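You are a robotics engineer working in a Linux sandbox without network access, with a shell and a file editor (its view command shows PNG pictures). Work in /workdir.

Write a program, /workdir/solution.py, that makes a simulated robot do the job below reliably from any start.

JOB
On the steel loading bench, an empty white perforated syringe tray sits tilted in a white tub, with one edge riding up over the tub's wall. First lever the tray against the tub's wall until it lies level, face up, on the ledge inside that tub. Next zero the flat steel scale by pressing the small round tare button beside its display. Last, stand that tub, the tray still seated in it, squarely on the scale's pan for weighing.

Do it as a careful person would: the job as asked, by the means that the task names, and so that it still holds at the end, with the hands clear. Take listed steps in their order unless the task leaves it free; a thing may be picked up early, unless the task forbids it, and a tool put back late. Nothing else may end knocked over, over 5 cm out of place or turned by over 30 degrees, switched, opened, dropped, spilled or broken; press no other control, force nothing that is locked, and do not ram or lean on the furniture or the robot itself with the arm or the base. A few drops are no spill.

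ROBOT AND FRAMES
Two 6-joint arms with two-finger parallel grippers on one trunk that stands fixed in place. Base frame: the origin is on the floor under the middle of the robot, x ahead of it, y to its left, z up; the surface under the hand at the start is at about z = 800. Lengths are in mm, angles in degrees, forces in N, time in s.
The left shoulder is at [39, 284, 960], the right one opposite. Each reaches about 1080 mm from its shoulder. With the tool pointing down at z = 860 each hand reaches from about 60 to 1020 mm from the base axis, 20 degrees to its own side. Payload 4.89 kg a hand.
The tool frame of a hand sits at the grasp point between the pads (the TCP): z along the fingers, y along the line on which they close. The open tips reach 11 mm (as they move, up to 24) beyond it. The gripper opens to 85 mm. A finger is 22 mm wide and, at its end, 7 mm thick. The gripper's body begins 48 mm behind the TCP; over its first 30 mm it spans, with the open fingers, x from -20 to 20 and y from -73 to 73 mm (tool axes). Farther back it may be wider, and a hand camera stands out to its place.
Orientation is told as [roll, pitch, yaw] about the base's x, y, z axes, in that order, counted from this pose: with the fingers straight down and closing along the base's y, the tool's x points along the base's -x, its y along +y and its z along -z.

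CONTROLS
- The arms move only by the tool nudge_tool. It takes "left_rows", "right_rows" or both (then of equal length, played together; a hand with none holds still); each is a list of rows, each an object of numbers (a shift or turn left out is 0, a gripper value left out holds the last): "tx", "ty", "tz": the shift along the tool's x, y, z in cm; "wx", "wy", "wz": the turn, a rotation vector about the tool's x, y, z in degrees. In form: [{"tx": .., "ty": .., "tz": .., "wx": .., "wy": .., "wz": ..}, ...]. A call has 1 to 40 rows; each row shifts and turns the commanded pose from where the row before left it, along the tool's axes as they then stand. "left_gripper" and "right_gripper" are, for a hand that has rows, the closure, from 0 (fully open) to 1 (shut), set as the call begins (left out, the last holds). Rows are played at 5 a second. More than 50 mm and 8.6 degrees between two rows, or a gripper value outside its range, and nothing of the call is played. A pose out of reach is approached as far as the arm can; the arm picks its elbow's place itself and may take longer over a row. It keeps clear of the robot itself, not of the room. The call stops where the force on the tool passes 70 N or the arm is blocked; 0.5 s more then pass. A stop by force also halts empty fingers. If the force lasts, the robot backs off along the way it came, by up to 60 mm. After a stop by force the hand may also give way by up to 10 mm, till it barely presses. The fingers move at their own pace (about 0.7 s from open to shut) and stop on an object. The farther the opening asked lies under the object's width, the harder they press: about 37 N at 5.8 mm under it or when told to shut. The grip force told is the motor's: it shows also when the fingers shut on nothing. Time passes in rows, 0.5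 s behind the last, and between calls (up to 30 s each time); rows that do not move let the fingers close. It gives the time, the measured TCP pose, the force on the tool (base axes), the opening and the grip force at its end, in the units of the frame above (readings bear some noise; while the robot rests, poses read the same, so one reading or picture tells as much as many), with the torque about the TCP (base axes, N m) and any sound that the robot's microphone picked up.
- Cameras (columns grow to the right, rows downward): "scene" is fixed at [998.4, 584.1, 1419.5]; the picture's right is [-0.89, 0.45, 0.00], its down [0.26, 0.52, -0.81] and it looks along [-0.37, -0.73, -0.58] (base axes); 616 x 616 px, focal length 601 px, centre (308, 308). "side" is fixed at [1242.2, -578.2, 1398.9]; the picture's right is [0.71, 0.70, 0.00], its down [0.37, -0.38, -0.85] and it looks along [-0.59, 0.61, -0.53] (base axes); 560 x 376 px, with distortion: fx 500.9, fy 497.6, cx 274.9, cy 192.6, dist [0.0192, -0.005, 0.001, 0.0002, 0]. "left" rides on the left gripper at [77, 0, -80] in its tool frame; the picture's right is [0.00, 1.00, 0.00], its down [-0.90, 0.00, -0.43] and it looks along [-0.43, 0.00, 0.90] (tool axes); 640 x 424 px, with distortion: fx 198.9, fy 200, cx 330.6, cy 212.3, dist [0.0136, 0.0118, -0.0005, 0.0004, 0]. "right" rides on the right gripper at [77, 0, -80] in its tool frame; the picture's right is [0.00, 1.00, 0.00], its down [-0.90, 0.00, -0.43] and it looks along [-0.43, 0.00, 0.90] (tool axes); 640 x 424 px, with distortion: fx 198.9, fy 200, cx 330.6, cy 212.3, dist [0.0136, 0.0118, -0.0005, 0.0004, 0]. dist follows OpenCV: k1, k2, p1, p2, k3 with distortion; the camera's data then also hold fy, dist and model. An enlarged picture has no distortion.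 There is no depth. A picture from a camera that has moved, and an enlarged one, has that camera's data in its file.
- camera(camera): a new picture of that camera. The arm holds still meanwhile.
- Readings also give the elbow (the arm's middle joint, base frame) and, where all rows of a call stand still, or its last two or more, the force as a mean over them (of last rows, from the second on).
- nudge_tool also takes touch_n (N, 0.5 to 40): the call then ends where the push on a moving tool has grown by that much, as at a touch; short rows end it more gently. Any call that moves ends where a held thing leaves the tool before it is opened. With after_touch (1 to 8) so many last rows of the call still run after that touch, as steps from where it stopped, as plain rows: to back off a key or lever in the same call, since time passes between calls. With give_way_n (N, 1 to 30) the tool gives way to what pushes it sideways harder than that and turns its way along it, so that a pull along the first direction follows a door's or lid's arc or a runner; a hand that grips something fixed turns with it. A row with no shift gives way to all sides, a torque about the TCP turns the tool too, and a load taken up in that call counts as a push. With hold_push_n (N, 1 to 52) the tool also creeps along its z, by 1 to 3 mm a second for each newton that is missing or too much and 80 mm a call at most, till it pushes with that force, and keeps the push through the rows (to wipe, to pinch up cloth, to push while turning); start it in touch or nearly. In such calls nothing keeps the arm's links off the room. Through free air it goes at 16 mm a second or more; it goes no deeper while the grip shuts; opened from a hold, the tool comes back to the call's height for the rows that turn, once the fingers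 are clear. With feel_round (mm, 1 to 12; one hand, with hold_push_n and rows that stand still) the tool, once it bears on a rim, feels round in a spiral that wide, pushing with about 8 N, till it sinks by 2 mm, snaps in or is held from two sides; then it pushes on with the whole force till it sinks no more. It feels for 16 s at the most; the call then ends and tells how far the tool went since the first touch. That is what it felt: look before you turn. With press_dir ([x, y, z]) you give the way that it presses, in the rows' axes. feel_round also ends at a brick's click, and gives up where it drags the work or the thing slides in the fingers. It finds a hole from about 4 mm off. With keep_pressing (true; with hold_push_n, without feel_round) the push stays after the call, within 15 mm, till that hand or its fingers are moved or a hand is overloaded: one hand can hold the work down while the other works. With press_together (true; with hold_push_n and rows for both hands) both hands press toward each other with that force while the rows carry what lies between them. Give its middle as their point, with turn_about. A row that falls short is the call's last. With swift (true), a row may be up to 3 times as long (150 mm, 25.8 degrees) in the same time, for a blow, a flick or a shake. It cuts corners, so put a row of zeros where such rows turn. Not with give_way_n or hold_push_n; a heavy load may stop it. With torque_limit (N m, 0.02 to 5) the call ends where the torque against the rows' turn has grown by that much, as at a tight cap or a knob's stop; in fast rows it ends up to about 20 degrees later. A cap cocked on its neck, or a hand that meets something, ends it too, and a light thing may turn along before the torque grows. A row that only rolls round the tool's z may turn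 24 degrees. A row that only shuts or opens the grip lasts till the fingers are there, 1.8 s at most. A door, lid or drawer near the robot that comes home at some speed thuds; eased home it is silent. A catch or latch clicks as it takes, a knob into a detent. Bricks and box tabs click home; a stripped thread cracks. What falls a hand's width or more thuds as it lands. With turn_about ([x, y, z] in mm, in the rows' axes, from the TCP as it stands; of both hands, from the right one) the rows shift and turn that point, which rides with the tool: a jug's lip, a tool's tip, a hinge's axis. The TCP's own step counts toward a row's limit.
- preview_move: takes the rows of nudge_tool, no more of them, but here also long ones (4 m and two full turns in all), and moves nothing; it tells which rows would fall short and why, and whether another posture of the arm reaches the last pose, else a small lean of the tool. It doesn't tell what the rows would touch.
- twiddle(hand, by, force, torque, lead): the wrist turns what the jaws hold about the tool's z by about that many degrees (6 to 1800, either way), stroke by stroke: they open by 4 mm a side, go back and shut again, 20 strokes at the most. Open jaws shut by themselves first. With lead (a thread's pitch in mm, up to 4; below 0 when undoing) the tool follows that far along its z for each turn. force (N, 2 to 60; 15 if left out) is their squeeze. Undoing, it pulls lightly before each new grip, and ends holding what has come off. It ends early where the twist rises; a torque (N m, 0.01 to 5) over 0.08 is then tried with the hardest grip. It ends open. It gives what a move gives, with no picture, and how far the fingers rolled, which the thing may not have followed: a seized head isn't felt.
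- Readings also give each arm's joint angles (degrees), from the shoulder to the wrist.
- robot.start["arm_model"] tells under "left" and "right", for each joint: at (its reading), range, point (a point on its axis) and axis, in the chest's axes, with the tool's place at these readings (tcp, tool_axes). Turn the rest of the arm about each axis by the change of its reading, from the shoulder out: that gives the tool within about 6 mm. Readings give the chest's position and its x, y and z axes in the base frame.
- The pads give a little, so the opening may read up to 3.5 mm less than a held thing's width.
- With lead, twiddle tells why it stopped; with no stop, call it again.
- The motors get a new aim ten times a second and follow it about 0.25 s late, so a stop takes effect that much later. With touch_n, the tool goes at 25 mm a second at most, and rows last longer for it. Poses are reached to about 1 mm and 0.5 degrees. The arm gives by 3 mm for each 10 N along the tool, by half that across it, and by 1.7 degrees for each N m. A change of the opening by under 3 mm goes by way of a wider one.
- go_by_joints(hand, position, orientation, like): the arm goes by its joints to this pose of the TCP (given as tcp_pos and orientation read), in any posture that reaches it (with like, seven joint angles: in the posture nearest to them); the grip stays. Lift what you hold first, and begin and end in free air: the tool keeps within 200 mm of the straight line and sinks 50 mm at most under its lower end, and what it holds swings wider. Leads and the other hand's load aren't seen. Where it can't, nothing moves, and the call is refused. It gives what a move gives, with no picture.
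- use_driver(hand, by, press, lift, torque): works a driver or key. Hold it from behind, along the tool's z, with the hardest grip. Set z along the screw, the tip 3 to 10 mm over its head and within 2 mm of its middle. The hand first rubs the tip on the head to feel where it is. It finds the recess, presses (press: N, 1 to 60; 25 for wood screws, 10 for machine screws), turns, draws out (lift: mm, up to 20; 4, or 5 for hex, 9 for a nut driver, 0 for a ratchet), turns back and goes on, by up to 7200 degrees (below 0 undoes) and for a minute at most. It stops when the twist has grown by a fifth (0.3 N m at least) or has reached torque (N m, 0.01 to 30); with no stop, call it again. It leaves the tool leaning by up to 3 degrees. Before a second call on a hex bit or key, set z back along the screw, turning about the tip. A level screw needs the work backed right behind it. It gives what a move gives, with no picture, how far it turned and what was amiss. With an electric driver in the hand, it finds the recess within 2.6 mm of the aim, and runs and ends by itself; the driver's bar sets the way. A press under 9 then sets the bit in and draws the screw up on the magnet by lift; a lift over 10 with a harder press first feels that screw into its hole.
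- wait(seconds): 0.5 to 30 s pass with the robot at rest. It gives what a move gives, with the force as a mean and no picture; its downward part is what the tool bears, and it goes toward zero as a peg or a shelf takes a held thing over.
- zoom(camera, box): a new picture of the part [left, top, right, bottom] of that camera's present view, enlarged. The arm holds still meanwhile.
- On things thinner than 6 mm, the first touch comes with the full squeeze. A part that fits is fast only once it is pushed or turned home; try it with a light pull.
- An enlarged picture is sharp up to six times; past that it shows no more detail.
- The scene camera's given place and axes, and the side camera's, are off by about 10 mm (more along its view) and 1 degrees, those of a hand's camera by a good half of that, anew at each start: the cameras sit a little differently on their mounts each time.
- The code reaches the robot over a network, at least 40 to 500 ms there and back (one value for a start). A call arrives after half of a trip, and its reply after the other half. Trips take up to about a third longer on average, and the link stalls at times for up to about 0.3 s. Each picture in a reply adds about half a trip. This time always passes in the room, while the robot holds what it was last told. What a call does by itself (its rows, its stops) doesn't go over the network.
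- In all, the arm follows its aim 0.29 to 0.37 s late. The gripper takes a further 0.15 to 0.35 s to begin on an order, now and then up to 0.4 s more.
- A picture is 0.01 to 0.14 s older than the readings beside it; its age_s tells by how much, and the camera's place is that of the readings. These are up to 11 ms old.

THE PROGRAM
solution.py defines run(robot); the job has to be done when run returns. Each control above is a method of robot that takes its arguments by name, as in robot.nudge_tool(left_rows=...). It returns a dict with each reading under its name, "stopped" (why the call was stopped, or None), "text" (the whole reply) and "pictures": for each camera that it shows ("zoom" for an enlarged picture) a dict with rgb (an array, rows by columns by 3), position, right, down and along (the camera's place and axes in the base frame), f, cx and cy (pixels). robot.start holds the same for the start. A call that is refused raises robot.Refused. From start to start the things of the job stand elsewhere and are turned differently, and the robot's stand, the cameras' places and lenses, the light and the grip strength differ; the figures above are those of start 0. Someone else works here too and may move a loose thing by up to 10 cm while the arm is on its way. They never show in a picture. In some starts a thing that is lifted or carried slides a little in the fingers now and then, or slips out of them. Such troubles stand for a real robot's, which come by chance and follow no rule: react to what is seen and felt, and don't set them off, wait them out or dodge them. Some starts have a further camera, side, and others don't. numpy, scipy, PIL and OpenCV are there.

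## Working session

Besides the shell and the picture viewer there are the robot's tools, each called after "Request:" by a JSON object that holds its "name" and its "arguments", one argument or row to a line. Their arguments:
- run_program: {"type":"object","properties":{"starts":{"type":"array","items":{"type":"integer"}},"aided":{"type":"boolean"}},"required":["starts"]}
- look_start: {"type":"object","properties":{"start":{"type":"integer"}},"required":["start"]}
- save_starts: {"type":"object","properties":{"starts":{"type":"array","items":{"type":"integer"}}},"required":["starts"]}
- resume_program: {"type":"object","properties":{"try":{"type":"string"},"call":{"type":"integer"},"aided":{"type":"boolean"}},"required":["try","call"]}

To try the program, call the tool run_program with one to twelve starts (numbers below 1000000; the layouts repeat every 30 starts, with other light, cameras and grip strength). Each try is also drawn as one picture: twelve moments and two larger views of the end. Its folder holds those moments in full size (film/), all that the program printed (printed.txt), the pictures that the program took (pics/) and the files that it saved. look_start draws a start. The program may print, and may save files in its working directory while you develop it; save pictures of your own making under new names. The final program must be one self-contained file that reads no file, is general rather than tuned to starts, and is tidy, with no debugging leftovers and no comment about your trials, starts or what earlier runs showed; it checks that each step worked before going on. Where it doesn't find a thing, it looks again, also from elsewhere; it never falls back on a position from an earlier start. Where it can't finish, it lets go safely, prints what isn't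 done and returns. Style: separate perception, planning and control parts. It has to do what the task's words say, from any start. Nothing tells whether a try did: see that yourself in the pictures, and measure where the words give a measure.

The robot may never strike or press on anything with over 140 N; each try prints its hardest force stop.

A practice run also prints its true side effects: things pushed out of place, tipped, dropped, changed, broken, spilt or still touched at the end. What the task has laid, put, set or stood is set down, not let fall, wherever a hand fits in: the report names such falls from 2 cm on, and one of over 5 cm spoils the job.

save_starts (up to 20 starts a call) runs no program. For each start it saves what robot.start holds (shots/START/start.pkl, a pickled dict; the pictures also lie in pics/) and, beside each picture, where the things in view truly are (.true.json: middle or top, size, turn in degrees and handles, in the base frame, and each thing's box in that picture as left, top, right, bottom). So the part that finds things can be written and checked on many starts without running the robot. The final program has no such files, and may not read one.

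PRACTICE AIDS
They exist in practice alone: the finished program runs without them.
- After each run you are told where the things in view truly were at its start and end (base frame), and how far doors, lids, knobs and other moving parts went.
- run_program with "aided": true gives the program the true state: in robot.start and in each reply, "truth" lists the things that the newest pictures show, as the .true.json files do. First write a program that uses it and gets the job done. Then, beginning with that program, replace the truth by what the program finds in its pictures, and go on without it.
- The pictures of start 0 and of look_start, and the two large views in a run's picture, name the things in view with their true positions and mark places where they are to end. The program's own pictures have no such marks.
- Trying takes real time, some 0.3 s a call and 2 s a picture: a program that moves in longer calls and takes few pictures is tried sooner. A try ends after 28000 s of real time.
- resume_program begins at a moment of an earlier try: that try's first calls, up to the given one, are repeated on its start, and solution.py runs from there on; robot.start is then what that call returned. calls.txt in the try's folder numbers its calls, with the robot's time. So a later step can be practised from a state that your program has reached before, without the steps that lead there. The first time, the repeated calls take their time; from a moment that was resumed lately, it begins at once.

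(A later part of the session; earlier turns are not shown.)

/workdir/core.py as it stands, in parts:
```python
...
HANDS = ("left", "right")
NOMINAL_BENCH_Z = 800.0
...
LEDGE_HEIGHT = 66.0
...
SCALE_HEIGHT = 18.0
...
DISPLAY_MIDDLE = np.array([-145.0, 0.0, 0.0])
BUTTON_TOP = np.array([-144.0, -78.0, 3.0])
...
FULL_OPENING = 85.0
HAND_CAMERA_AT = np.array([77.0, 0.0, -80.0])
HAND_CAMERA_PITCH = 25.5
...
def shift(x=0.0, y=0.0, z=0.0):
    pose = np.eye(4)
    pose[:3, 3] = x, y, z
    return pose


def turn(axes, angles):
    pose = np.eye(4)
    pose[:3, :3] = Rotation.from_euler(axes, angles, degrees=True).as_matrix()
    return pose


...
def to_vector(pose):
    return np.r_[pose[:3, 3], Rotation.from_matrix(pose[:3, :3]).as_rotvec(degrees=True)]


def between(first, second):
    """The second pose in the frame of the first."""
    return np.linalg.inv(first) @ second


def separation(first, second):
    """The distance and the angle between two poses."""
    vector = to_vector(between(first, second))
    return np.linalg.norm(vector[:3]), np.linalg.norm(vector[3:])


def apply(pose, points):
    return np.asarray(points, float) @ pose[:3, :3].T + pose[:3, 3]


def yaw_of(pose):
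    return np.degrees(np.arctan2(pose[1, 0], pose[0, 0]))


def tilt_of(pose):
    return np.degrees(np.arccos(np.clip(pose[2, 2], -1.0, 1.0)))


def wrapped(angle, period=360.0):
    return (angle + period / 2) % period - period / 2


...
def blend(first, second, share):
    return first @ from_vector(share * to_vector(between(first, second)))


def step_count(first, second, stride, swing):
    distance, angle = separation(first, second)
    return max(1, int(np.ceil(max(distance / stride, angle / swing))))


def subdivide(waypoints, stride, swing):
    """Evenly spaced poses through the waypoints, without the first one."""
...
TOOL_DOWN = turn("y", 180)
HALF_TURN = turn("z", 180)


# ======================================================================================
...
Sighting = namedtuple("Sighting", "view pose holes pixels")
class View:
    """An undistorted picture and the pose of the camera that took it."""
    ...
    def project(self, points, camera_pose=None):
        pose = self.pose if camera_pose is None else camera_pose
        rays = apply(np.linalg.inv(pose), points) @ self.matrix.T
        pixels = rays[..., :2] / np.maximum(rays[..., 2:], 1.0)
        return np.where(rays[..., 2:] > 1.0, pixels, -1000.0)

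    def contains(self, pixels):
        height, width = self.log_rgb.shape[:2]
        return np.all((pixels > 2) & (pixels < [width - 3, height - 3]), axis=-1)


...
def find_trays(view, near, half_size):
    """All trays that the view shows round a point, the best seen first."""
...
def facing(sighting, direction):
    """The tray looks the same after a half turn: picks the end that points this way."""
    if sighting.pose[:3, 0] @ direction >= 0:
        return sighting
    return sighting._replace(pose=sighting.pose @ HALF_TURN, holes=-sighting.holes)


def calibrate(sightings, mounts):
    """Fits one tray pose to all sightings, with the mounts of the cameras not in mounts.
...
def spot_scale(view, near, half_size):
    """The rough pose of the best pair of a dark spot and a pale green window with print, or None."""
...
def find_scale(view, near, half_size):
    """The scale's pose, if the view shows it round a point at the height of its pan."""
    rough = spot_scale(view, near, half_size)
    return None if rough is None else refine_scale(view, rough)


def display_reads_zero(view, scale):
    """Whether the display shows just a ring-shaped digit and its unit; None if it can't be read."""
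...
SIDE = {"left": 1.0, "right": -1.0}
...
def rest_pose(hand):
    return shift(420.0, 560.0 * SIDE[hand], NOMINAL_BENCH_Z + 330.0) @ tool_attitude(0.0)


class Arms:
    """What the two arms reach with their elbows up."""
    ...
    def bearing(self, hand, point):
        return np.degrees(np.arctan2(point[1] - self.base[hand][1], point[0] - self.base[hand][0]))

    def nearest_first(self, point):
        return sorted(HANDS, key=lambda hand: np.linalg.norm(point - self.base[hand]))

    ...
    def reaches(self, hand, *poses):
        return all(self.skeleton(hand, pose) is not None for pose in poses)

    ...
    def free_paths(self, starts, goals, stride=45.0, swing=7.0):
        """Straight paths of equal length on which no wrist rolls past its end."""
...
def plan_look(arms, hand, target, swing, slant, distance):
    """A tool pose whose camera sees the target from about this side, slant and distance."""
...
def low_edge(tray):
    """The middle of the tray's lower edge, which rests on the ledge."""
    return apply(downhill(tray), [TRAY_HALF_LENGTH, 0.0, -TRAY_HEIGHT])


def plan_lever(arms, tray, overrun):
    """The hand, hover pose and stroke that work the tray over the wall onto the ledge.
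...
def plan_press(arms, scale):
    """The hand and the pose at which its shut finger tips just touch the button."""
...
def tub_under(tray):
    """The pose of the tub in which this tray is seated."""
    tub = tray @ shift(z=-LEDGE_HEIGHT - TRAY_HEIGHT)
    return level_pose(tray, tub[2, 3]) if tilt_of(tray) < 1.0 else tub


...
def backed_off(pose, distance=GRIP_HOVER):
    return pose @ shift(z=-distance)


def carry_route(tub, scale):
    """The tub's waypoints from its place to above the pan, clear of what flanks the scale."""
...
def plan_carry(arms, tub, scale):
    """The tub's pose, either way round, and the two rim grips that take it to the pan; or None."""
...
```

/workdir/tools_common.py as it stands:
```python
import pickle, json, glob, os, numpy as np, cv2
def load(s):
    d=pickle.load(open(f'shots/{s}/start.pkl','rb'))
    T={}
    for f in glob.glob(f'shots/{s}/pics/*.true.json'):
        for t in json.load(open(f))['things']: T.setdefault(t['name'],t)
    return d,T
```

```bash
cd /workdir; cat > src/e_ctrl.py <<'E'
# ======================================================================================
# Control
# ======================================================================================

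STRADDLE_OPENING = 22.0
RIM_GAPS = (7.0, 17.0)                # what the opening reads with the flange in the fingers


class Failure(Exception):
    """A step that could not be done."""


class Hands:
    """Plays tool poses as rows and keeps track of the commanded poses."""

    def __init__(self, robot, arms):
        self.robot, self.arms = robot, arms
        self.readings = robot.start
        self.aim = {hand: self.measured(hand) for hand in HANDS}

    def measured(self, hand):
        return shift(*self.readings[hand + "_tcp_pos"]) @ turn("xyz", self.readings[hand + "_orientation"]) @ TOOL_DOWN

    def force(self, hand):
        return np.array(self.readings[hand + "_wrist_force"])

    def holds_rim(self, hand):
        return (RIM_GAPS[0] < self.readings[hand + "_finger_gap"] < RIM_GAPS[1]
                and self.readings[hand + "_grip_force"] > 5.0)

    def rows(self, paths):
        arguments = {}
        for hand, path in paths.items():
            steps = [to_vector(between(a, b)) / [10, 10, 10, 1, 1, 1] for a, b in zip([self.aim[hand], *path], path)]
            arguments[hand + "_rows"] = [dict(zip(("tx", "ty", "tz", "wx", "wy", "wz"), step.tolist())) for step in steps]
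        return arguments

    def play(self, paths, opening=None, **options):
        """Plays equally long lists of poses. Gives why that ended early, or None."""
        if opening is not None:
            options.update({hand + "_gripper": 1.0 - opening / FULL_OPENING for hand in paths})
        for first in range(0, max(map(len, paths.values())), 40):
            part = {hand: path[first:first + 40] for hand, path in paths.items()}
            self.readings = self.robot.nudge_tool(**self.rows(part), **options)
            stopped = self.readings["stopped"]
            for hand, path in part.items():
                distance, angle = separation(path[-1], self.measured(hand))
                if self.readings["stopped"] or distance > 8.0 or angle > 4.0:
                    self.aim[hand], stopped = self.measured(hand), stopped or "fell short"
                else:
                    self.aim[hand] = path[-1]
            if stopped:
                return stopped
        return None

    def can_play(self, paths):
        return "fall short" not in self.robot.preview_move(**self.rows(paths))["text"]

    def straight(self, goals, stride, **options):
        count = max(step_count(self.aim[hand], goal, stride, 4.0) for hand, goal in goals.items())
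        return self.play({hand: [blend(self.aim[hand], goal, (index + 1) / count) for index in range(count)]
                          for hand, goal in goals.items()}, **options)

    def travel(self, goals, opening=None):
        """Goes through free air and comes to rest."""
        for _ in range(3):
            paths = self.arms.free_paths(self.aim, goals)
            stopped = self.play({hand: path + path[-1:] * 2 for hand, path in paths.items()}, opening)
            if not stopped:
                return
        raise Failure("a hand could not get to its place (%s)" % stopped)

    def set_opening(self, hands, opening):
        self.play({hand: [self.aim[hand]] * 5 for hand in hands}, opening)

    def rise(self, hands, height):
        """Lifts the hands that are under this height, drawing back those that are stretched out."""
        goals = {}
        for hand in hands:
            pose = self.aim[hand]
            if pose[2, 3] < height - 1.0:
                back = -turn("z", self.arms.bearing(hand, pose[:3, 3]))[:2, 0]
                tries = [shift(*(back * distance), height - pose[2, 3]) @ pose for distance in range(0, 121, 15)]
                goals[hand] = next((goal for goal in tries if self.arms.reaches(hand, goal)), tries[-1])
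        if goals:
            self.straight(goals, 25.0)

    def park(self, hands=HANDS):
        away = [hand for hand in hands if separation(self.aim[hand], rest_pose(hand))[0] > 5.0]
        if away:
            self.rise(away, NOMINAL_BENCH_Z + 220.0)
            self.travel({hand: rest_pose(hand) for hand in away})

    def travel_alone(self, hand, goal, opening):
        """Moves the other hand out of the way and comes to the goal from above."""
        self.park([other for other in HANDS if other != hand])
        clear = NOMINAL_BENCH_Z + 190.0
        if np.linalg.norm((goal - self.aim[hand])[:2, 3]) > 30.0:
            self.rise([hand], clear)
        self.travel({hand: goal}, opening)


class Eyes:
    """Takes pictures, hands them to the perception and keeps the cameras' calibration."""

    def __init__(self, robot, arms, hands):
        self.robot, self.arms, self.hands = robot, arms, hands
        self.mounts = {}
        self.bench_z = NOMINAL_BENCH_Z
        self.first_pictures = robot.start["pictures"]
        self.fixed = [camera for camera in ("scene", "side") if camera in self.first_pictures]

    def view_of(self, camera, picture):
        return View(camera, picture, self.mounts.get(camera, np.eye(4)))

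    def whole(self, camera):
        return self.view_of(camera, self.robot.camera(camera=camera)["pictures"][camera])

    def close_up(self, camera, target, radius):
        """An enlarged view of the surroundings of a point, or None if that is out of sight."""
        view = self.view_of(camera, self.first_pictures[camera])
        if camera in HANDS:
            view.pose = self.hands.measured(camera) @ HAND_CAMERA @ self.mounts.get(camera, np.eye(4))
        if not view.contains(view.project(target)):
            return None
        ring = [target + apply(turn("z", yaw), [radius, 0.0, z]) for yaw in range(0, 360, 30) for z in (-20.0, 20.0)]
        pixels, size = view.project(ring), view.log_rgb.shape[1::-1]
        box = np.r_[np.maximum(pixels.min(axis=0), 0), np.minimum(pixels.max(axis=0), size)]
        return self.view_of(camera, self.robot.zoom(camera=camera, box=box.astype(int).tolist())["pictures"]["zoom"])

    def aim_hand(self, hand, target, swing, slant, distance):
        pose = plan_look(self.arms, hand, target, swing, slant, distance)
        if pose is not None:
            self.hands.travel_alone(hand, pose, FULL_OPENING)
        return pose is not None

    def survey(self):
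        """Views of the whole bench: from the fixed cameras first, then from the hands."""
        for camera in self.fixed:
            yield self.whole(camera)
        for (x, y, slant), hand in itertools.product(((550.0, 200.0, 20.0), (800.0, 50.0, 30.0), (750.0, 400.0, 30.0)), HANDS):
            if self.aim_hand(hand, np.array([x, y * SIDE[hand], self.bench_z]), 0.0, slant, 480.0):
                yield self.whole(hand)

    def sight_tray(self, camera, near, radius=170.0):
        view = self.close_up(camera, near, radius)
        sightings = find_trays(view, near, radius + 100.0) if view else []
        return next((s for s in sightings if np.linalg.norm(s.pose[:3, 3] - near) < 250.0 and len(s.holes) >= 45), None)

    def search_tilted_tray(self):
        for view in self.survey():
            for sighting in find_trays(view, (650.0, 0.0, self.bench_z + 105.0), (450.0, 800.0)):
                if len(sighting.holes) >= 70 and tilt_of(sighting.pose) > 5.0:
                    return sighting.pose
        raise Failure("no tilted tray was found")

    def calibrate_on_tray(self):
        """Views the tilted tray from several sides, learns how the cameras sit, and gives its pose."""
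        for attempt in range(4):
            middle = self.search_tilted_tray()[:3, 3]
            lead, other = self.arms.nearest_first(middle)
            sightings = []
            for hand, swing, slant in ((other, 0.0, 35.0), (lead, -45.0, 42.0), (lead, 0.0, 8.0), (lead, 45.0, 42.0)):
                if self.aim_hand(hand, middle, swing + 10.0 * attempt, slant, 270.0):
                    sightings.append(self.sight_tray(hand, middle, 185.0))
                seen = {sighting.view.camera for sighting in sightings if sighting}
                sightings += [self.sight_tray(camera, middle) for camera in self.fixed if camera not in seen]
            sightings = [sighting for sighting in sightings if sighting]
            cameras = [sighting.view.camera for sighting in sightings]
            if cameras.count(lead) == 3 and other in cameras:
                tray, mounts, miss = calibrate(sightings, {})
                if miss < 0.6 and all(np.all(np.less(separation(np.eye(4), mounts[hand]), (30.0, 3.0))) for hand in HANDS):
                    self.mounts, self.bench_z = mounts, low_edge(tray)[2] - LEDGE_HEIGHT
                    return tray
            self.hands.park()
        raise Failure("the views of the tray did not agree")

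    def glance_at_tray(self, near, cameras):
        """The tray's pose from the first of these cameras that shows it, or None. No arm moves."""
        for camera in cameras:
            sighting = self.sight_tray(camera, near[:3, 3]) if camera in self.mounts else None
            if sighting:
                return facing(sighting, near[:3, 0]).pose
        return None

    def locate_tray(self, near):
        """Takes a hand's camera to where the tray last was and measures its pose."""
        for swing, slant, distance in ((0.0, 35.0, 280.0), (30.0, 25.0, 380.0), (-30.0, 25.0, 380.0)):
            for hand in self.arms.nearest_first(near[:3, 3]):
                if self.aim_hand(hand, near[:3, 3], swing, slant, distance):
                    sighting = self.sight_tray(hand, near[:3, 3], 0.7 * distance)
                    if sighting:
                        return sighting.pose
        raise Failure("the tray is out of sight")

    def glance_at_scale(self, near, cameras):
        """The scale's pose from the first of these cameras that shows it, or None. No arm moves."""
        middle = apply(near, (DISPLAY_MIDDLE + BUTTON_TOP) / 2 * [1, 1, 0])
        for camera in cameras:
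            view = self.close_up(camera, middle, 130.0) if camera in self.mounts else None
            scale = find_scale(view, middle, 220.0) if view else None
            if scale is not None:
                return scale
        return None

    def scale_guesses(self, near):
        if near is not None:
            yield near
            self.hands.park()
        for view in self.survey():
            rough = spot_scale(view, (700.0, 0.0, self.bench_z + SCALE_HEIGHT), (450.0, 800.0))
            if rough is not None:
                yield rough

    def locate_scale(self, near=None):
        """Takes a hand's camera to the display and measures the scale's pose; also gives that hand."""
        for guess in self.scale_guesses(near):
            target = apply(guess, BUTTON_TOP)
            hand = self.arms.nearest_first(target)[0]
            for swing, slant in ((0.0, 25.0), (30.0, 40.0), (-30.0, 10.0)):
                scale = self.glance_at_scale(guess, [hand]) if self.aim_hand(hand, target, swing, slant, 300.0) else None
                if scale is not None:
                    return scale, hand
        raise Failure("the scale was not found")


E
cat > src/f_job.py <<'E'
class Job:
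    """The three steps, each repeated until a check shows that it worked."""

    def __init__(self, robot):
        self.arms = Arms(robot.start)
        self.hands = Hands(robot, self.arms)
        self.eyes = Eyes(robot, self.arms, self.hands)
        self.tray = None
        self.scale = None

    @staticmethod
    def has_moved(known, seen):
        return seen is not None and np.any(np.greater(separation(known, seen), (4.0, 1.5)))

    # ---- Step 1: lever the tray onto the ledge ---------------------------------------

    def tray_rests_on(self, ground_z):
        return tilt_of(self.tray) < 1.5 and abs(tub_under(self.tray)[2, 3] - ground_z) < 4.0

    def seat_tray(self):
        self.tray = self.eyes.calibrate_on_tray()
        for attempt in range(6):
            self.lever_once(overrun=5.0 + 2.0 * attempt)
            self.tray = self.eyes.locate_tray(self.tray)
            if self.tray_rests_on(self.eyes.bench_z):
                return
        raise Failure("the tray still rides on the wall")

    def lever_once(self, overrun):
        plan = plan_lever(self.arms, self.tray, overrun)
        if plan is None:
            raise Failure("the tray is out of reach")
        hand, hover, stroke = plan
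        self.hands.travel_alone(hand, hover, 0.0)
        if self.has_moved(self.tray, self.eyes.glance_at_tray(self.tray, ["scene", hand, "side"])):
            return
        if not self.hands.straight({hand: stroke[0]}, 5.0, touch_n=5.0):
            self.hands.play({hand: stroke[1:]}, touch_n=10.0)
            self.tray = shift(*(self.hands.aim[hand] - stroke[1])[:2, 3], -15.0) @ self.tray
        self.hands.rise([hand], hover[2, 3])

    # ---- Step 2: tare ----------------------------------------------------------------

    def tare_scale(self):
        self.scale, hand = self.eyes.locate_scale()
        for _ in range(4):
            before, pressed = self.scale, self.press_once()
            self.scale, hand = self.eyes.locate_scale(self.scale)
            if pressed and not self.has_moved(before, self.scale):
                view = self.eyes.close_up(hand, apply(self.scale, DISPLAY_MIDDLE), 60.0)
                if view is None or display_reads_zero(view, self.scale) is not False:
                    return
        raise Failure("the tare button did not take")

    def press_once(self):
        plan = plan_press(self.arms, self.scale)
        if plan is None:
            raise Failure("the tare button is out of reach")
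        hand, contact = plan
        self.hands.travel_alone(hand, shift(z=90.0) @ contact, 0.0)
        if self.has_moved(self.scale, self.eyes.glance_at_scale(self.scale, [hand, "scene", "side"])):
            return False
        if self.hands.straight({hand: shift(z=6.0) @ contact}, 10.0, touch_n=5.0):
            return False
        heights = [*np.arange(5.0, -9.0, -1.0), -3.0, 7.0, 22.0]
        stopped = self.hands.play({hand: [shift(z=z) @ contact for z in heights]}, touch_n=8.0, after_touch=3)
        return bool(stopped)

    # ---- Step 3: stand the tub on the pan --------------------------------------------

    def tub_is_on_pan(self):
        offset = between(self.scale, tub_under(self.tray))
        return (self.tray_rests_on(self.scale[2, 3]) and np.all(abs(offset[:2, 3]) < 8.0)
                and abs(wrapped(yaw_of(offset), 180.0)) < 3.5)

    def weigh_tub(self):
        self.tray = self.eyes.locate_tray(self.tray)
        for _ in range(6):
            self.carry_once()
            self.tray = self.eyes.locate_tray(self.tray)
            if self.tub_is_on_pan():
                return
        raise Failure("the tub does not stand squarely on the pan")

    def carry_once(self):
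        plan = plan_carry(self.arms, tub_under(self.tray), self.scale)
        if plan is None:
            raise Failure("the two hands cannot take the tub to the pan")
        tub, grips = plan
        hands = self.hands
        hands.park()
        hands.travel({hand: backed_off(tub @ grips[hand]) for hand in HANDS}, STRADDLE_OPENING)
        if self.has_moved(self.tray, self.eyes.glance_at_tray(self.tray, [*HANDS, "scene", "side"])):
            return
        if not hands.straight({hand: tub @ grips[hand] for hand in HANDS}, 4.0, touch_n=5.0):
            hands.set_opening(HANDS, 0.0)
            if all(map(hands.holds_rim, HANDS)):
                def move(way, stride, **options):
                    path = subdivide(way, stride, 3.0)
                    return hands.play({hand: [pose @ grips[hand] for pose in path] for hand in HANDS}, **options)
                route = carry_route(tub, self.scale)
                move([tub, route[0]], 8.0)
                self.eyes.glance_at_tray(route[0] @ shift(z=85), ["left"]); self.eyes.glance_at_tray(route[0] @ shift(z=85), ["right"])
                move(route[:2], 20.0)
                for c in (*HANDS, "scene", "side"):
                    self.eyes.glance_at_tray(route[1] @ shift(z=85), [c]); self.eyes.glance_at_scale(self.scale, [c])
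                move(route[1:], 20.0)
                self.eyes.glance_at_tray(route[2] @ shift(z=85), ["left"])
                move([route[-1], self.scale @ shift(z=6.0)], 5.0, touch_n=4.0)
                move([self.scale @ shift(z=6.0), self.scale @ shift(z=-4.0)], 0.8, touch_n=3.0)
                self.tray = self.scale @ shift(z=85)
            hands.set_opening(HANDS, STRADDLE_OPENING)
        hands.straight({hand: backed_off(hands.aim[hand]) for hand in HANDS}, 10.0)
        hands.park()


def run(robot):
    job = Job(robot)
    job.seat_tray()
    job.tare_scale()
    job.weigh_tub()
    job.hands.park()
E
python3 - <<'E'
s=open('/workdir/src/a_head.py').read()
s=s.replace('HALF_TURN = turn("z", 180)\n','HALF_TURN = turn("z", 180)\nHAND_CAMERA = shift(*HAND_CAMERA_AT) @ turn("y", -HAND_CAMERA_PITCH) @ turn("z", 90)\n')
open('/workdir/src/a_head.py','w').write(s)
E
cat > dev_suffix.py <<'E'


# ---------------- DEV LOGGING ----------------
import time as _time
_log=open('log.txt','w')
def _L(*a): print(*a,file=_log,flush=True)
def _f(x):
    if isinstance(x,Sighting): return 'S(%s,%d,%s)'%(x.view.camera,len(x.holes),_f(x.pose))
    if isinstance(x,np.ndarray) and x.shape==(4,4): return '[%.1f %.1f %.1f y%.1f t%.1f]'%(*x[:3,3],yaw_of(x),tilt_of(x))
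    if isinstance(x,np.ndarray): return str(np.round(x,1).tolist())
    if isinstance(x,dict): return '{'+', '.join('%s:%s'%(k,_f(v)) for k,v in x.items())+'}'
    if isinstance(x,(tuple,list)): return '('+', '.join(map(_f,x[:4]))+('..' if len(x)>4 else '')+')'
    if isinstance(x,(float,np.floating)): return '%.2f'%x
    if isinstance(x,(str,int,bool,np.bool_)) or x is None: return str(x)
    return '_'
def _wrap(owner,name,args=False):
    g=owner.get(name) if isinstance(owner,dict) else getattr(owner,name,None)
    if g is None: return
    def w(*a,**k):
        r=g(*a,**k); _L('  >',name,' '.join(_f(x) for x in a if isinstance(x,(str,list))) if args else '','=',_f(r)); return r
    if isinstance(owner,dict): owner[name]=w
    else: setattr(owner,name,w)
for _n in ('sight_tray','glance_at_scale'): _wrap(Eyes,_n,True)
for _n in ('search_tilted_tray','calibrate_on_tray'): _wrap(Eyes,_n)
for _n in ('calibrate','plan_carry','plan_drag','display_reads_zero','spot_scale'): _wrap(globals(),_n)
for _n in ('seat_tray','tare_scale','weigh_tub','press_once','carry_once','lever_once','drag_once','tub_is_on_pan'): _wrap(Job,_n)
class _Spy:
    def __init__(s,r): s.r=r; s.start=r.start; s.Refused=r.Refused; s.n=0; s.T={}
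    def __getattr__(s,name):
        g=getattr(s.r,name)
        def w(**k):
            r=g(**k); s.n+=1
            if 'clock' in r:
                hs=[h for h in HANDS if h+'_rows' in k] or HANDS
                extra={a:b for a,b in r.items() if not a.startswith(('left_','right_','chest','left joints','right joints')) and a not in('text','clock','truth','pictures','stopped')}
                _L(s.n,name[:5],r['clock'],{a:(len(b) if isinstance(b,list) else round(b,2)) for a,b in k.items()},*['| %s %s F%s T%s g%s/%s'%(r[h+'_tcp_pos'],r[h+'_orientation'],r[h+'_wrist_force'],r[h+'_torque'],r[h+'_finger_gap'],r[h+'_grip_force']) for h in hs],'STOP '+r['stopped'] if r['stopped'] else '','EXTRA '+str(extra) if extra else '')
            else:
                _L(s.n,name,k.get('camera',''),k.get('box',''),r['text'] if name=='preview_move' else '')
                for t in r.get('truth') or []:
                    if t['name'] in('empty syringe tray','empty syringe tub','kitchen scale pan'):
                        v=(t.get('centre',t.get('top')),t['yaw'],t.get('tilt'))
                        if s.T.get(t['name'])!=v: s.T[t['name']]=v; _L('   TRUE',t['name'][-4:],*v)
            return r
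        return w
_run=run
def run(robot):
    t=_time.process_time()
    _run(_Spy(robot))
    _L('cpu',_time.process_time()-t)
E
cat > mk.sh <<'E'
cd /workdir; cat src/*.py > core.py; if [ "$1" = final ]; then cp core.py solution.py; else cat core.py dev_suffix.py $1 > solution.py; fi; python3 -c "import core"
E
sh mk.sh; python3 -c "
from core import *
print(HAND_CAMERA.round(2))"
```

```text
[[  0.    -0.9   -0.43  77.  ]
 [  1.     0.     0.     0.  ]
 [  0.    -0.43   0.9  -80.  ]
 [  0.     0.     0.     1.  ]]
```

Request:
{"name": "run_program", "arguments": {
  "starts": [12],
  "aided": true
}}

```text
start 12: the program crashed; ended at 103 s after 52 calls; force stops 0; side effects: none; picture: runs/007_start12/film.png
truly, at the start (base frame, mm): empty syringe tray middle [500.0, -230.0, 900.0], turned 58.0 degrees; seat of tub A438 top [547.0, -154.0, 866.0], turned 58.0 degrees; tare button middle [844.0, 92.0, 819.0], slid to -0.0 (shut 0.0, open 2.0); empty syringe tub middle [547.0, -154.0, 848.0], turned 58.0 degrees; kitchen scale pan top [988.0, 170.0, 818.0], turned -90.0 degrees; sponge middle [660.0, 200.0, 816.0]; magnifying glass middle [665.0, 395.0, 809.0], turned -85.0 degrees; batch card middle [780.0, 420.0, 800.0], turned -86.0 degrees
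truly, at the end (base frame, mm): empty syringe tray middle [546.0, -155.0, 875.0], turned 58.0 degrees; seat of tub A438 top [548.0, -153.0, 866.0], turned 58.0 degrees; tare button middle [844.0, 92.0, 819.0], slid to -0.0 (shut 0.0, open 2.0); empty syringe tub middle [548.0, -153.0, 848.0], turned 58.0 degrees; kitchen scale pan top [988.0, 170.0, 818.0], turned -90.0 degrees; felt marker middle [915.0, -34.0, 808.0], turned 8.0 degrees; bench scale middle [970.0, 170.0, 809.0], turned -90.0 degrees; sponge middle [660.0, 200.0, 816.0]; reject pot lid middle [1040.0, -70.0, 916.0], turned -90.0 degrees; marker cap middle [922.0, -87.0, 808.0], turned 8.0 degrees; reject pot middle [1040.0, -70.0, 859.0], turned -90.0 degrees; magnifying glass middle [665.0, 395.0, 809.0], turned -85.0 degrees; ink pad middle [935.0, 390.0, 808.0], turned -90.0 degrees; spray bottle trigger middle [1068.0, 404.0, 1025.0], turned to -0.0 degrees (shut 0.0, open 20.0); batch card middle [780.0, 420.0, 800.0], turned -86.0 degrees; spray bottle middle [1080.0, 369.0, 935.0], turned -70.0 degrees
truly, parts that move: tare button slides from 0 (shut) to 2 (open) mm: -0 at the start, -0 to -0 on the way, -0 at the end; spray bottle trigger turns from 0 (shut) to 20 (open) degrees: -0 at the start, -0 to -0 on the way, -0 at the end
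Traceback (most recent call last):
  File "solution.py", line 1098, in run
    _run(_Spy(robot))
    ~~~~^^^^^^^^^^^^^
  File "solution.py", line 1048, in run
    job.tare_scale()
    ~~~~~~~~~~~~~~^^
  File "solution.py", line 1070, in w
    r=g(*a,**k); _L('  >',name,' '.join(_f(x) for x in a if isinstance(x,(str,list))) if args else '','=',_f(r)); return r
  File "solution.py", line 981, in tare_scale
    raise Failure("the tare button did not take")
<run_path>.Failure: the tare button did not take
```

```bash
cd /workdir; head -72 runs/007_start12/log.txt | sed 's/ T\[[^]]*\]//g' | cut -c1-420
```

```text
1 camera scene  
   TRUE tray [500.0, -230.0, 900.0] 58.0 12
   TRUE  tub [547.0, -154.0, 848.0] 58.0 0
   TRUE  pan [988.0, 170.0, 818.0] -90.0 None
  > search_tilted_tray  = [489.6 -207.1 911.0 y57.6 t11.2]
2 nudge 3.4 {'right_rows': 10} | [419.8, -560.1, 1131.1] [0.1, -0.1, 0.0] F[0.3, -0.4, 0.2] g85.1/0.0  
3 nudge 6.3 {'left_rows': 11, 'left_gripper': 0.0} | [459.2, -164.5, 1089.6] [0.1, -23.7, -55.6] F[0.2, -0.2, -0.5] g85.3/0.1  
4 zoom left [151, 0, 507, 247] 
  > sight_tray left = S(left,160,[500.6 -223.7 912.0 y58.4 t11.1])
5 zoom scene [172, 147, 337, 268] 
  > sight_tray scene = S(scene,160,[489.5 -207.1 911.0 y57.5 t11.2])
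6 zoom side [120, 171, 255, 282] 
  > sight_tray side = S(side,160,[503.0 -218.1 907.8 y58.1 t11.7])
7 nudge 11.9 {'left_rows': 19} | [420.6, 557.9, 1127.9] [-0.1, -0.2, -0.1] F[-0.2, 0.4, -0.4] g85.3/0.1  
8 nudge 14.8 {'right_rows': 11, 'right_gripper': 0.0} | [419.0, -183.0, 1082.4] [0.0, -30.7, -18.6] F[0.0, -0.8, 0.2] g85.1/0.0  
9 zoom right [145, 0, 508, 237] 
  > sight_tray right = S(right,160,[506.3 -229.1 906.5 y58.3 t11.8])
10 nudge 18.0 {'right_rows': 11, 'right_gripper': 0.0} | [520.4, -192.3, 1094.8] [0.2, 3.6, 26.2] F[0.5, 0.7, -0.1] g85.1/0.1  
11 zoom right [175, 0, 482, 284] 
  > sight_tray right = S(right,136,[504.2 -226.0 903.5 y58.3 t11.8])
12 nudge 21.3 {'right_rows': 11, 'right_gripper': 0.0} | [466.9, -277.5, 1083.0] [-0.1, -30.6, 71.3] F[0.2, -0.3, 0.5] g85.1/0.1  
13 zoom right [147, 0, 510, 237] 
  > sight_tray right = S(right,160,[502.1 -222.0 906.7 y-121.7 t11.8])
  > calibrate  = ([500.9 -227.5 908.2 y59.0 t11.7], {left:[-1.9 -2.8 4.7 y-0.8 t0.5], right:[-3.0 -2.3 -5.8 y-0.4 t0.7], scene:[18.9 -0.0 5.4 y-0.6 t2.0], side:[6.5 -2.9 -2.3 y-0.8 t0.7]}, 0.39)
  > calibrate_on_tray  = [500.9 -227.5 908.2 y59.0 t11.7]
14 nudge 23.9 {'right_rows': 7, 'right_gripper': 1.0} | [439.1, -331.2, 991.3] [0.1, -0.1, 59.0] F[-0.5, 0.0, 0.0] g0.0/23.6  
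15 zoom scene [173, 147, 337, 269] 
  > sight_tray scene = S(scene,160,[501.0 -227.5 908.2 y59.0 t11.7])
16 nudge 26.8 {'right_rows': 9, 'touch_n': 5.0} | [438.8, -331.4, 947.0] [0.1, -0.1, 59.0] F[0.1, 0.2, 0.2] g0.0/23.3  
17 nudge 34.0 {'right_rows': 32, 'touch_n': 10.0} | [489.2, -248.1, 928.7] [0.1, -0.1, 59.0] F[-0.1, -0.4, 0.5] g0.0/23.9  
18 nudge 35.3 {'right_rows': 3} | [487.8, -247.7, 992.2] [0.0, -0.2, 59.0] F[0.3, 0.2, 0.2] g0.0/24.3  
  > lever_once  = None
19 nudge 37.6 {'right_rows': 8, 'right_gripper': 0.0} | [495.5, -178.8, 1079.8] [-0.1, -23.3, 29.1] F[0.2, -0.2, 0.5] g85.0/0.2  
20 zoom right [153, 0, 506, 250] 
   TRUE tray [546.0, -155.0, 875.0] 58.0 0
   TRUE  tub [548.0, -153.0, 848.0] 58.0 0
  > sight_tray right = S(right,156,[545.5 -153.9 884.2 y59.0 t0.0])
  > seat_tray  = None
21 camera scene  
  > spot_scale  = [984.6 171.9 817.2 y-2.0 t0.0]
22 nudge 42.1 {'right_rows': 11} | [420.4, -559.2, 1128.4] [0.0, -0.1, -0.1] F[-0.5, -0.2, 0.5] g85.0/0.1  
23 nudge 46.0 {'left_rows': 16, 'left_gripper': 0.0} | [808.4, 110.4, 1030.4] [0.2, -13.5, -22.3] F[-0.9, 0.0, -0.4] g85.3/0.0  
24 zoom left [258, 22, 467, 227] 
  > spot_scale  = [988.5 165.9 817.2 y-2.0 t0.0]
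  > glance_at_scale (left) = [986.9 170.4 817.2 y-0.4 t0.0]
25 nudge 48.0 {'left_rows': 5, 'left_gripper': 1.0} | [843.9, 94.2, 932.4] [0.1, 0.3, -22.5] F[-0.3, 0.1, 0.3] g0.0/20.6  
26 zoom left [223, 0, 526, 294] 
  > spot_scale  = [986.1 171.4 817.2 y0.0 t0.0]
  > glance_at_scale (left, scene, side) = [987.3 169.4 817.2 y-0.6 t0.0]
27 nudge 52.3 {'left_rows': 9, 'touch_n': 5.0} | [841.9, 93.8, 850.4] [0.1, 0.3, -22.5] F[0.4, -0.5, 0.1] g0.0/21.5  
28 nudge 56.9 {'left_rows': 17, 'touch_n': 8.0, 'after_touch': 3} | [842.8, 93.6, 867.6] [0.2, 0.0, -22.5] F[0.0, 0.3, 0.7] g0.0/20.7  EXTRA {'a touch in row 15; it went on from row 16': '', 'heard': 'click'}
  > press_once  = False
29 nudge 58.6 {'left_rows': 5} | [843.4, 93.7, 990.3] [0.2, 0.0, -22.5] F[0.1, 0.0, -0.4] g0.0/21.2  
30 nudge 60.1 {'left_rows': 4, 'left_gripper': 0.0} | [812.6, 107.6, 1034.0] [-0.3, -13.6, -22.4] F[-0.1, 0.0, 0.0] g85.1/0.0  
31 zoom left [258, 21, 465, 226] 
  > spot_scale  = [986.1 171.4 817.2 y0.0 t0.0]
  > glance_at_scale (left) = [987.0 169.9 817.2 y-0.5 t0.0]
32 nudge 62.7 {'left_rows': 5, 'left_gripper': 1.0} | [842.6, 94.9, 934.9] [0.2, 0.2, -22.5] F[-0.3, 0.0, 0.0] g0.1/17.3  
33 zoom left [224, 0, 522, 293] 
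  > spot_scale  = [987.8 166.0 817.2 y-2.0 t0.0]
  > glance_at_scale (left, scene, side) = [986.9 169.7 817.2 y-0.4 t0.0]
34 nudge 66.9 {'left_rows': 9, 'touch_n': 5.0} | [841.8, 92.5, 852.2] [0.2, 0.2, -22.5] F[-0.5, 0.8, 0.7] g0.1/17.2  
35 nudge 71.6 {'left_rows': 17, 'touch_n': 8.0, 'after_touch': 3} | [841.0, 93.5, 866.9] [0.2, 0.2, -22.5] F[0.3, 0.2, 0.0] g0.1/17.2  EXTRA {'a touch in row 15; it went on from row 16': '', 'heard': 'click'}
  > press_once  = False
36 nudge 73.3 {'left_rows': 5} | [841.7, 91.5, 992.2] [0.2, 0.1, -22.5] F[0.6, 0.3, 0.9] g0.1/17.5  
37 nudge 74.9 {'left_rows': 4, 'left_gripper': 0.0} | [812.5, 105.2, 1031.4] [0.1, -13.5, -22.6] F[-0.2, -0.7, -0.6] g85.1/0.1  
38 zoom left [258, 20, 467, 227] 
  > spot_scale  = [987.8 166.0 817.2 y-2.0 t0.0]
  > glance_at_scale (left) = [986.8 170.1 817.2 y-0.4 t0.0]
39 nudge 76.8 {'left_rows': 5, 'left_gripper': 1.0} | [842.8, 92.6, 934.8] [0.0, 0.2, -22.6] F[0.8, 0.3, -0.9] g0.0/21.9  
40 zoom left [226, 0, 526, 293] 
  > spot_scale  = [988.7 166.0 817.2 y-2.0 t0.0]
```

```bash
cd /workdir; cat >> tools_common.py <<'E'
def pic(run,n):
    f=glob.glob(f'runs/{run}/pics/{n:03d}_*.png')[0]
    p=json.load(open(f[:-4]+'.json')); p['rgb']=cv2.imread(f)[:,:,::-1].copy(); return p
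E
cat > t3.py <<'E'
from tools_common import *
import core
from core import *
S=[]
for n,c in [(4,'left'),(5,'scene'),(6,'side'),(9,'right'),(11,'right'),(13,'right')]:
    s=find_trays(View(c,pic('007_start12',n),np.eye(4)),[490,-207,911],280)[0]; S.append(s)
    print(c,np.median(np.linalg.norm(s.view.project(apply(s.pose,s.holes))-s.pixels,axis=1)).round(3),s.view.matrix[0,0],s.view.log_rgb.shape,{k:v for k,v in pic('007_start12',n).items() if k!='rgb'})
ls=core.least_squares
def spy(*a,**k):
    r=ls(*a,**k); print(r.status,r.nfev,r.cost); return r
core.least_squares=spy
p,m,w=calibrate(S,{}); print(to_vector(p),yaw_of(p),to_vector(m['right']),w)
def spy(*a,**k):
    r=ls(*a); print(r.status,r.nfev,r.cost); return r
core.least_squares=spy
p,m,w=calibrate(S,{}); print(to_vector(p),yaw_of(p),to_vector(m['right']),w)
for s in S[3:]:
    q=s.view.stated_pose@m['right']@between(s.view.pose,facing(s,p[:3,0]).pose); print(to_vector(between(p,q)).round(2))
E
python3 t3.py
```

```text
Traceback (most recent call last):
  File "/workdir/t3.py", line 6, in <module>
    s=find_trays(View(c,pic('007_start12',n),np.eye(4)),[490,-207,911],280)[0]; S.append(s)
                        ~~~^^^^^^^^^^^^^^^^^
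  File "/workdir/tools_common.py", line 9, in pic
    f=glob.glob(f'runs/{run}/pics/{n:03d}_*.png')[0]
      ~~~~~~~~~~~~~~~~~~~~~~~~~~~~~~~~~~~~~~~~~~~^^^
IndexError: list index out of range
```

```bash
cd /workdir; ls runs/007_start12/pics | grep png | tr '\n' ' '; head -14 runs/007_start12/calls.txt | cut -c1-80
```

```text
000_left.png 000_right.png 000_scene.png 000_side.png 001_scene.png 005_zoom.png 006_zoom.png 007_zoom.png 011_zoom.png 014_zoom.png 016_zoom.png 019_zoom.png 025_zoom.png 026_scene.png 030_zoom.png 032_zoom.png 039_zoom.png 041_zoom.png 048_zoom.png 050_zoom.png 057_zoom.png 059_zoom.png 066_zoom.png 1 0.1 s camera
2 3.4 s nudge_tool
3 6.3 s nudge_tool
4 6.4 s zoom
5 6.7 s zoom
6 7.0 s zoom
7 11.9 s nudge_tool
8 14.8 s nudge_tool
9 14.9 s zoom
10 18.0 s nudge_tool
11 18.1 s zoom
12 21.3 s nudge_tool
13 21.4 s zoom
14 23.9 s nudge_tool
```

```bash
cd /workdir; python3 - <<'E'
s=open('tools_common.py').read()
s=s[:s.index('def pic(')]+'''def picfile(run,n):
    calls=[int(l.split()[0]) for l in open(f'runs/{run}/calls.txt') if l.split()[3] in('camera','zoom')]
    fs=sorted(f for f in glob.glob(f'runs/{run}/pics/*.png') if '/000_' not in f)
    return fs[len(fs)-len(calls)+calls.index(n)]
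def pic(run,n):
    f=picfile(run,n)
    p=json.load(open(f[:-4]+'.json')); p['rgb']=cv2.imread(f)[:,:,::-1].copy(); return p
'''
open('tools_common.py','w').write(s)
E
python3 t3.py
```

```text
left 0.046 350.7 (422, 640, 3) {'position': [400.1, -79.6, 1131.0], 'right': [0.8234, 0.5675, 0.002], 'down': [0.3697, -0.5392, 0.7566], 'along': [0.4305, -0.6222, -0.6539], 'f': 350.7, 'cx': 322.9, 'cy': 361.5, 'age_s': 0.027}
scene 0.034 2013.3 (616, 616, 3) {'position': [1240.9, 263.3, 1657.2], 'right': [-0.424, 0.9056, 0.0], 'down': [0.7062, 0.3307, -0.626], 'along': [-0.5669, -0.2654, -0.7798], 'f': 2013.3, 'cx': 507.7, 'cy': 683.2, 'age_s': 0.046}
side 0.031 1721.2 (375, 560, 3) {'position': [1116.7, -830.0, 1907.3], 'right': [0.8588, 0.5123, 0.0], 'down': [0.3677, -0.6165, -0.6963], 'along': [-0.3567, 0.598, -0.7178], 'f': 1721.2, 'cx': 573.3, 'cy': 73.1, 'age_s': 0.076}
right 0.037 357.3 (422, 640, 3) {'position': [317.0, -148.6, 1111.4], 'right': [0.3178, 0.9482, -0.0002], 'down': [0.528, -0.1768, 0.8306], 'along': [0.7876, -0.2641, -0.5568], 'f': 357.3, 'cx': 327.1, 'cy': 372.4, 'age_s': 0.022}
right 0.095 304.1 (422, 640, 3) {'position': [455.7, -223.8, 1179.0], 'right': [-0.4428, 0.8967, 0.0034], 'down': [0.8327, 0.4098, 0.3723], 'along': [0.3324, 0.1677, -0.9281], 'f': 304.1, 'cx': 323.2, 'cy': 313.5, 'age_s': 0.032}
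right 0.051 357.3 (422, 640, 3) {'position': [431.7, -378.1, 1112.0], 'right': [-0.9473, 0.3203, -0.0012], 'down': [0.1776, 0.5285, 0.8301], 'along': [0.2665, 0.7862, -0.5576], 'f': 357.3, 'cx': 323.7, 'cy': 372.4, 'age_s': 0.027}
2 29 15.91651961288744
[ 500.91005074 -227.52532083  908.1821515    -6.09052885   10.64292338
   58.83874606] 59.04723406129066 [-2.95206013 -2.25589043 -5.80932946 -0.07696372  0.66048327 -0.42835987] 0.38885226098700226
3 15 17.902625505374658
[ 500.9130031  -227.53795742  908.18148836   -6.08381103   10.63495096
   58.84259839] 59.050972560270196 [-2.97055453 -2.2883938  -5.82826178 -0.08384535  0.66487652 -0.42580282] 0.3763657205623464
[ 0.1   0.05 -0.04 -0.01  0.06  0.  ]
[-0.13 -0.35 -0.29  0.29 -0.23  0.01]
[-0.05  0.08  0.1   0.02 -0.03  0.03]
```

```bash
cd /workdir; cat > x_cal.py <<'E'
def run(robot):
    import pickle
    job=Job(_Spy(robot)); e=job.eyes; h=job.hands
    m=e.search_tilted_tray()[:3,3]; S=[]
    for swing,slant,off in [(-45,42,0),(-45,42,20),(-20,42,20),(0,42,0),(0,42,0),(0,8,0),(0,25,0),(0,55,0),(20,42,-20),(45,42,-20),(45,42,0),(45,30,15),(70,50,-15),(0,42,0)]:
        p=plan_look(job.arms,'right',m,swing,slant,270.)
        c=apply(p,HAND_CAMERA_AT); p=shift(*c)@turn('z',off)@shift(*-c)@p
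        h.travel_alone('right',p,85.)
        s=e.sight_tray('right',m,185.); s.view.log_rgb=None
        S.append((s.view.stated_pose,s.view.matrix,s.pose,s.holes,s.pixels,h.measured('right'),p))
    pickle.dump(S,open('S.pkl','wb'))
    # finger tip reach
    for op in (0.,22.):
        P=shift(330,-520,840)@TOOL_DOWN
        h.travel({'right':shift(z=200)@P},op); h.straight({'right':P},20)
        h.straight({'right':shift(z=-25)@P},0.7,touch_n=3.)
        h.play({'right':[h.aim['right']]*4}); h.straight({'right':shift(z=200)@P},20)
E
sh mk.sh x_cal.py
```

```text
(no output)
```

Request:
{"name": "run_program", "arguments": {
  "starts": [12],
  "aided": true
}}

```text
start 12: the program crashed; ended at 18 s after 16 calls; force stops 0; side effects: none; picture: runs/008_start12/film.png
truly, at the start (base frame, mm): empty syringe tray middle [500.0, -230.0, 900.0], turned 58.0 degrees; seat of tub A438 top [547.0, -154.0, 866.0], turned 58.0 degrees; tare button middle [844.0, 92.0, 819.0], slid to -0.0 (shut 0.0, open 2.0); empty syringe tub middle [547.0, -154.0, 848.0], turned 58.0 degrees; kitchen scale pan top [988.0, 170.0, 818.0], turned -90.0 degrees; sponge middle [660.0, 200.0, 816.0]; magnifying glass middle [665.0, 395.0, 809.0], turned -85.0 degrees; batch card middle [780.0, 420.0, 800.0], turned -86.0 degrees
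truly, at the end (base frame, mm): empty syringe tray middle [500.0, -230.0, 900.0], turned 58.0 degrees; seat of tub A438 top [547.0, -154.0, 866.0], turned 58.0 degrees; tare button middle [844.0, 92.0, 819.0], slid to -0.0 (shut 0.0, open 2.0); empty syringe tub middle [547.0, -154.0, 848.0], turned 58.0 degrees; kitchen scale pan top [988.0, 170.0, 818.0], turned -90.0 degrees; magnifying glass middle [665.0, 395.0, 809.0], turned -85.0 degrees
truly, parts that move: tare button slides from 0 (shut) to 2 (open) mm: -0 at the start, -0 to -0 on the way, -0 at the end
Traceback (most recent call last):
  File "solution.py", line 1106, in run
    c=apply(p,HAND_CAMERA_AT); p=shift(*c)@turn('z',off)@shift(*-c)@p
  File "solution.py", line 99, in apply
    return np.asarray(points, float) @ pose[:3, :3].T + pose[:3, 3]
                                       ~~~~^^^^^^^^
TypeError: 'NoneType' object is not subscriptable
```

```bash
cd /workdir; grep -A1 touch_n runs/008_start12/log.txt | cut -c1-400; cat > t3.py <<'E'
from tools_common import *
from core import *
import sys
np.set_printoptions(suppress=True,precision=2,linewidth=150)
S=[];D=pickle.load(open('runs/008_start12/S.pkl','rb'))
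for st,K,pose,holes,px,meas,aim in D:
    v=View.__new__(View); v.camera='right'; v.matrix=K; v.stated_pose=v.pose=st; S.append(Sighting(v,pose,holes,px))
p,m,w=calibrate(S,{}); print(to_vector(p),yaw_of(p),tilt_of(p),to_vector(m['right']),w)
for s,d in zip(S,D):
    q=s.view.stated_pose@m['right']@between(s.view.pose,facing(s,p[:3,0]).pose)
    print(len(s.holes),to_vector(between(p,q)),to_vector(between(d[5]@HAND_CAMERA,d[0])),to_vector(between(d[6],d[5])))
E
python3 t3.py
```

```text
Traceback (most recent call last):
  File "/workdir/t3.py", line 5, in <module>
    S=[];D=pickle.load(open('runs/008_start12/S.pkl','rb'))
                       ~~~~^^^^^^^^^^^^^^^^^^^^^^^^^^^^^^^
FileNotFoundError: [Errno 2] No such file or directory: 'runs/008_start12/S.pkl'
```

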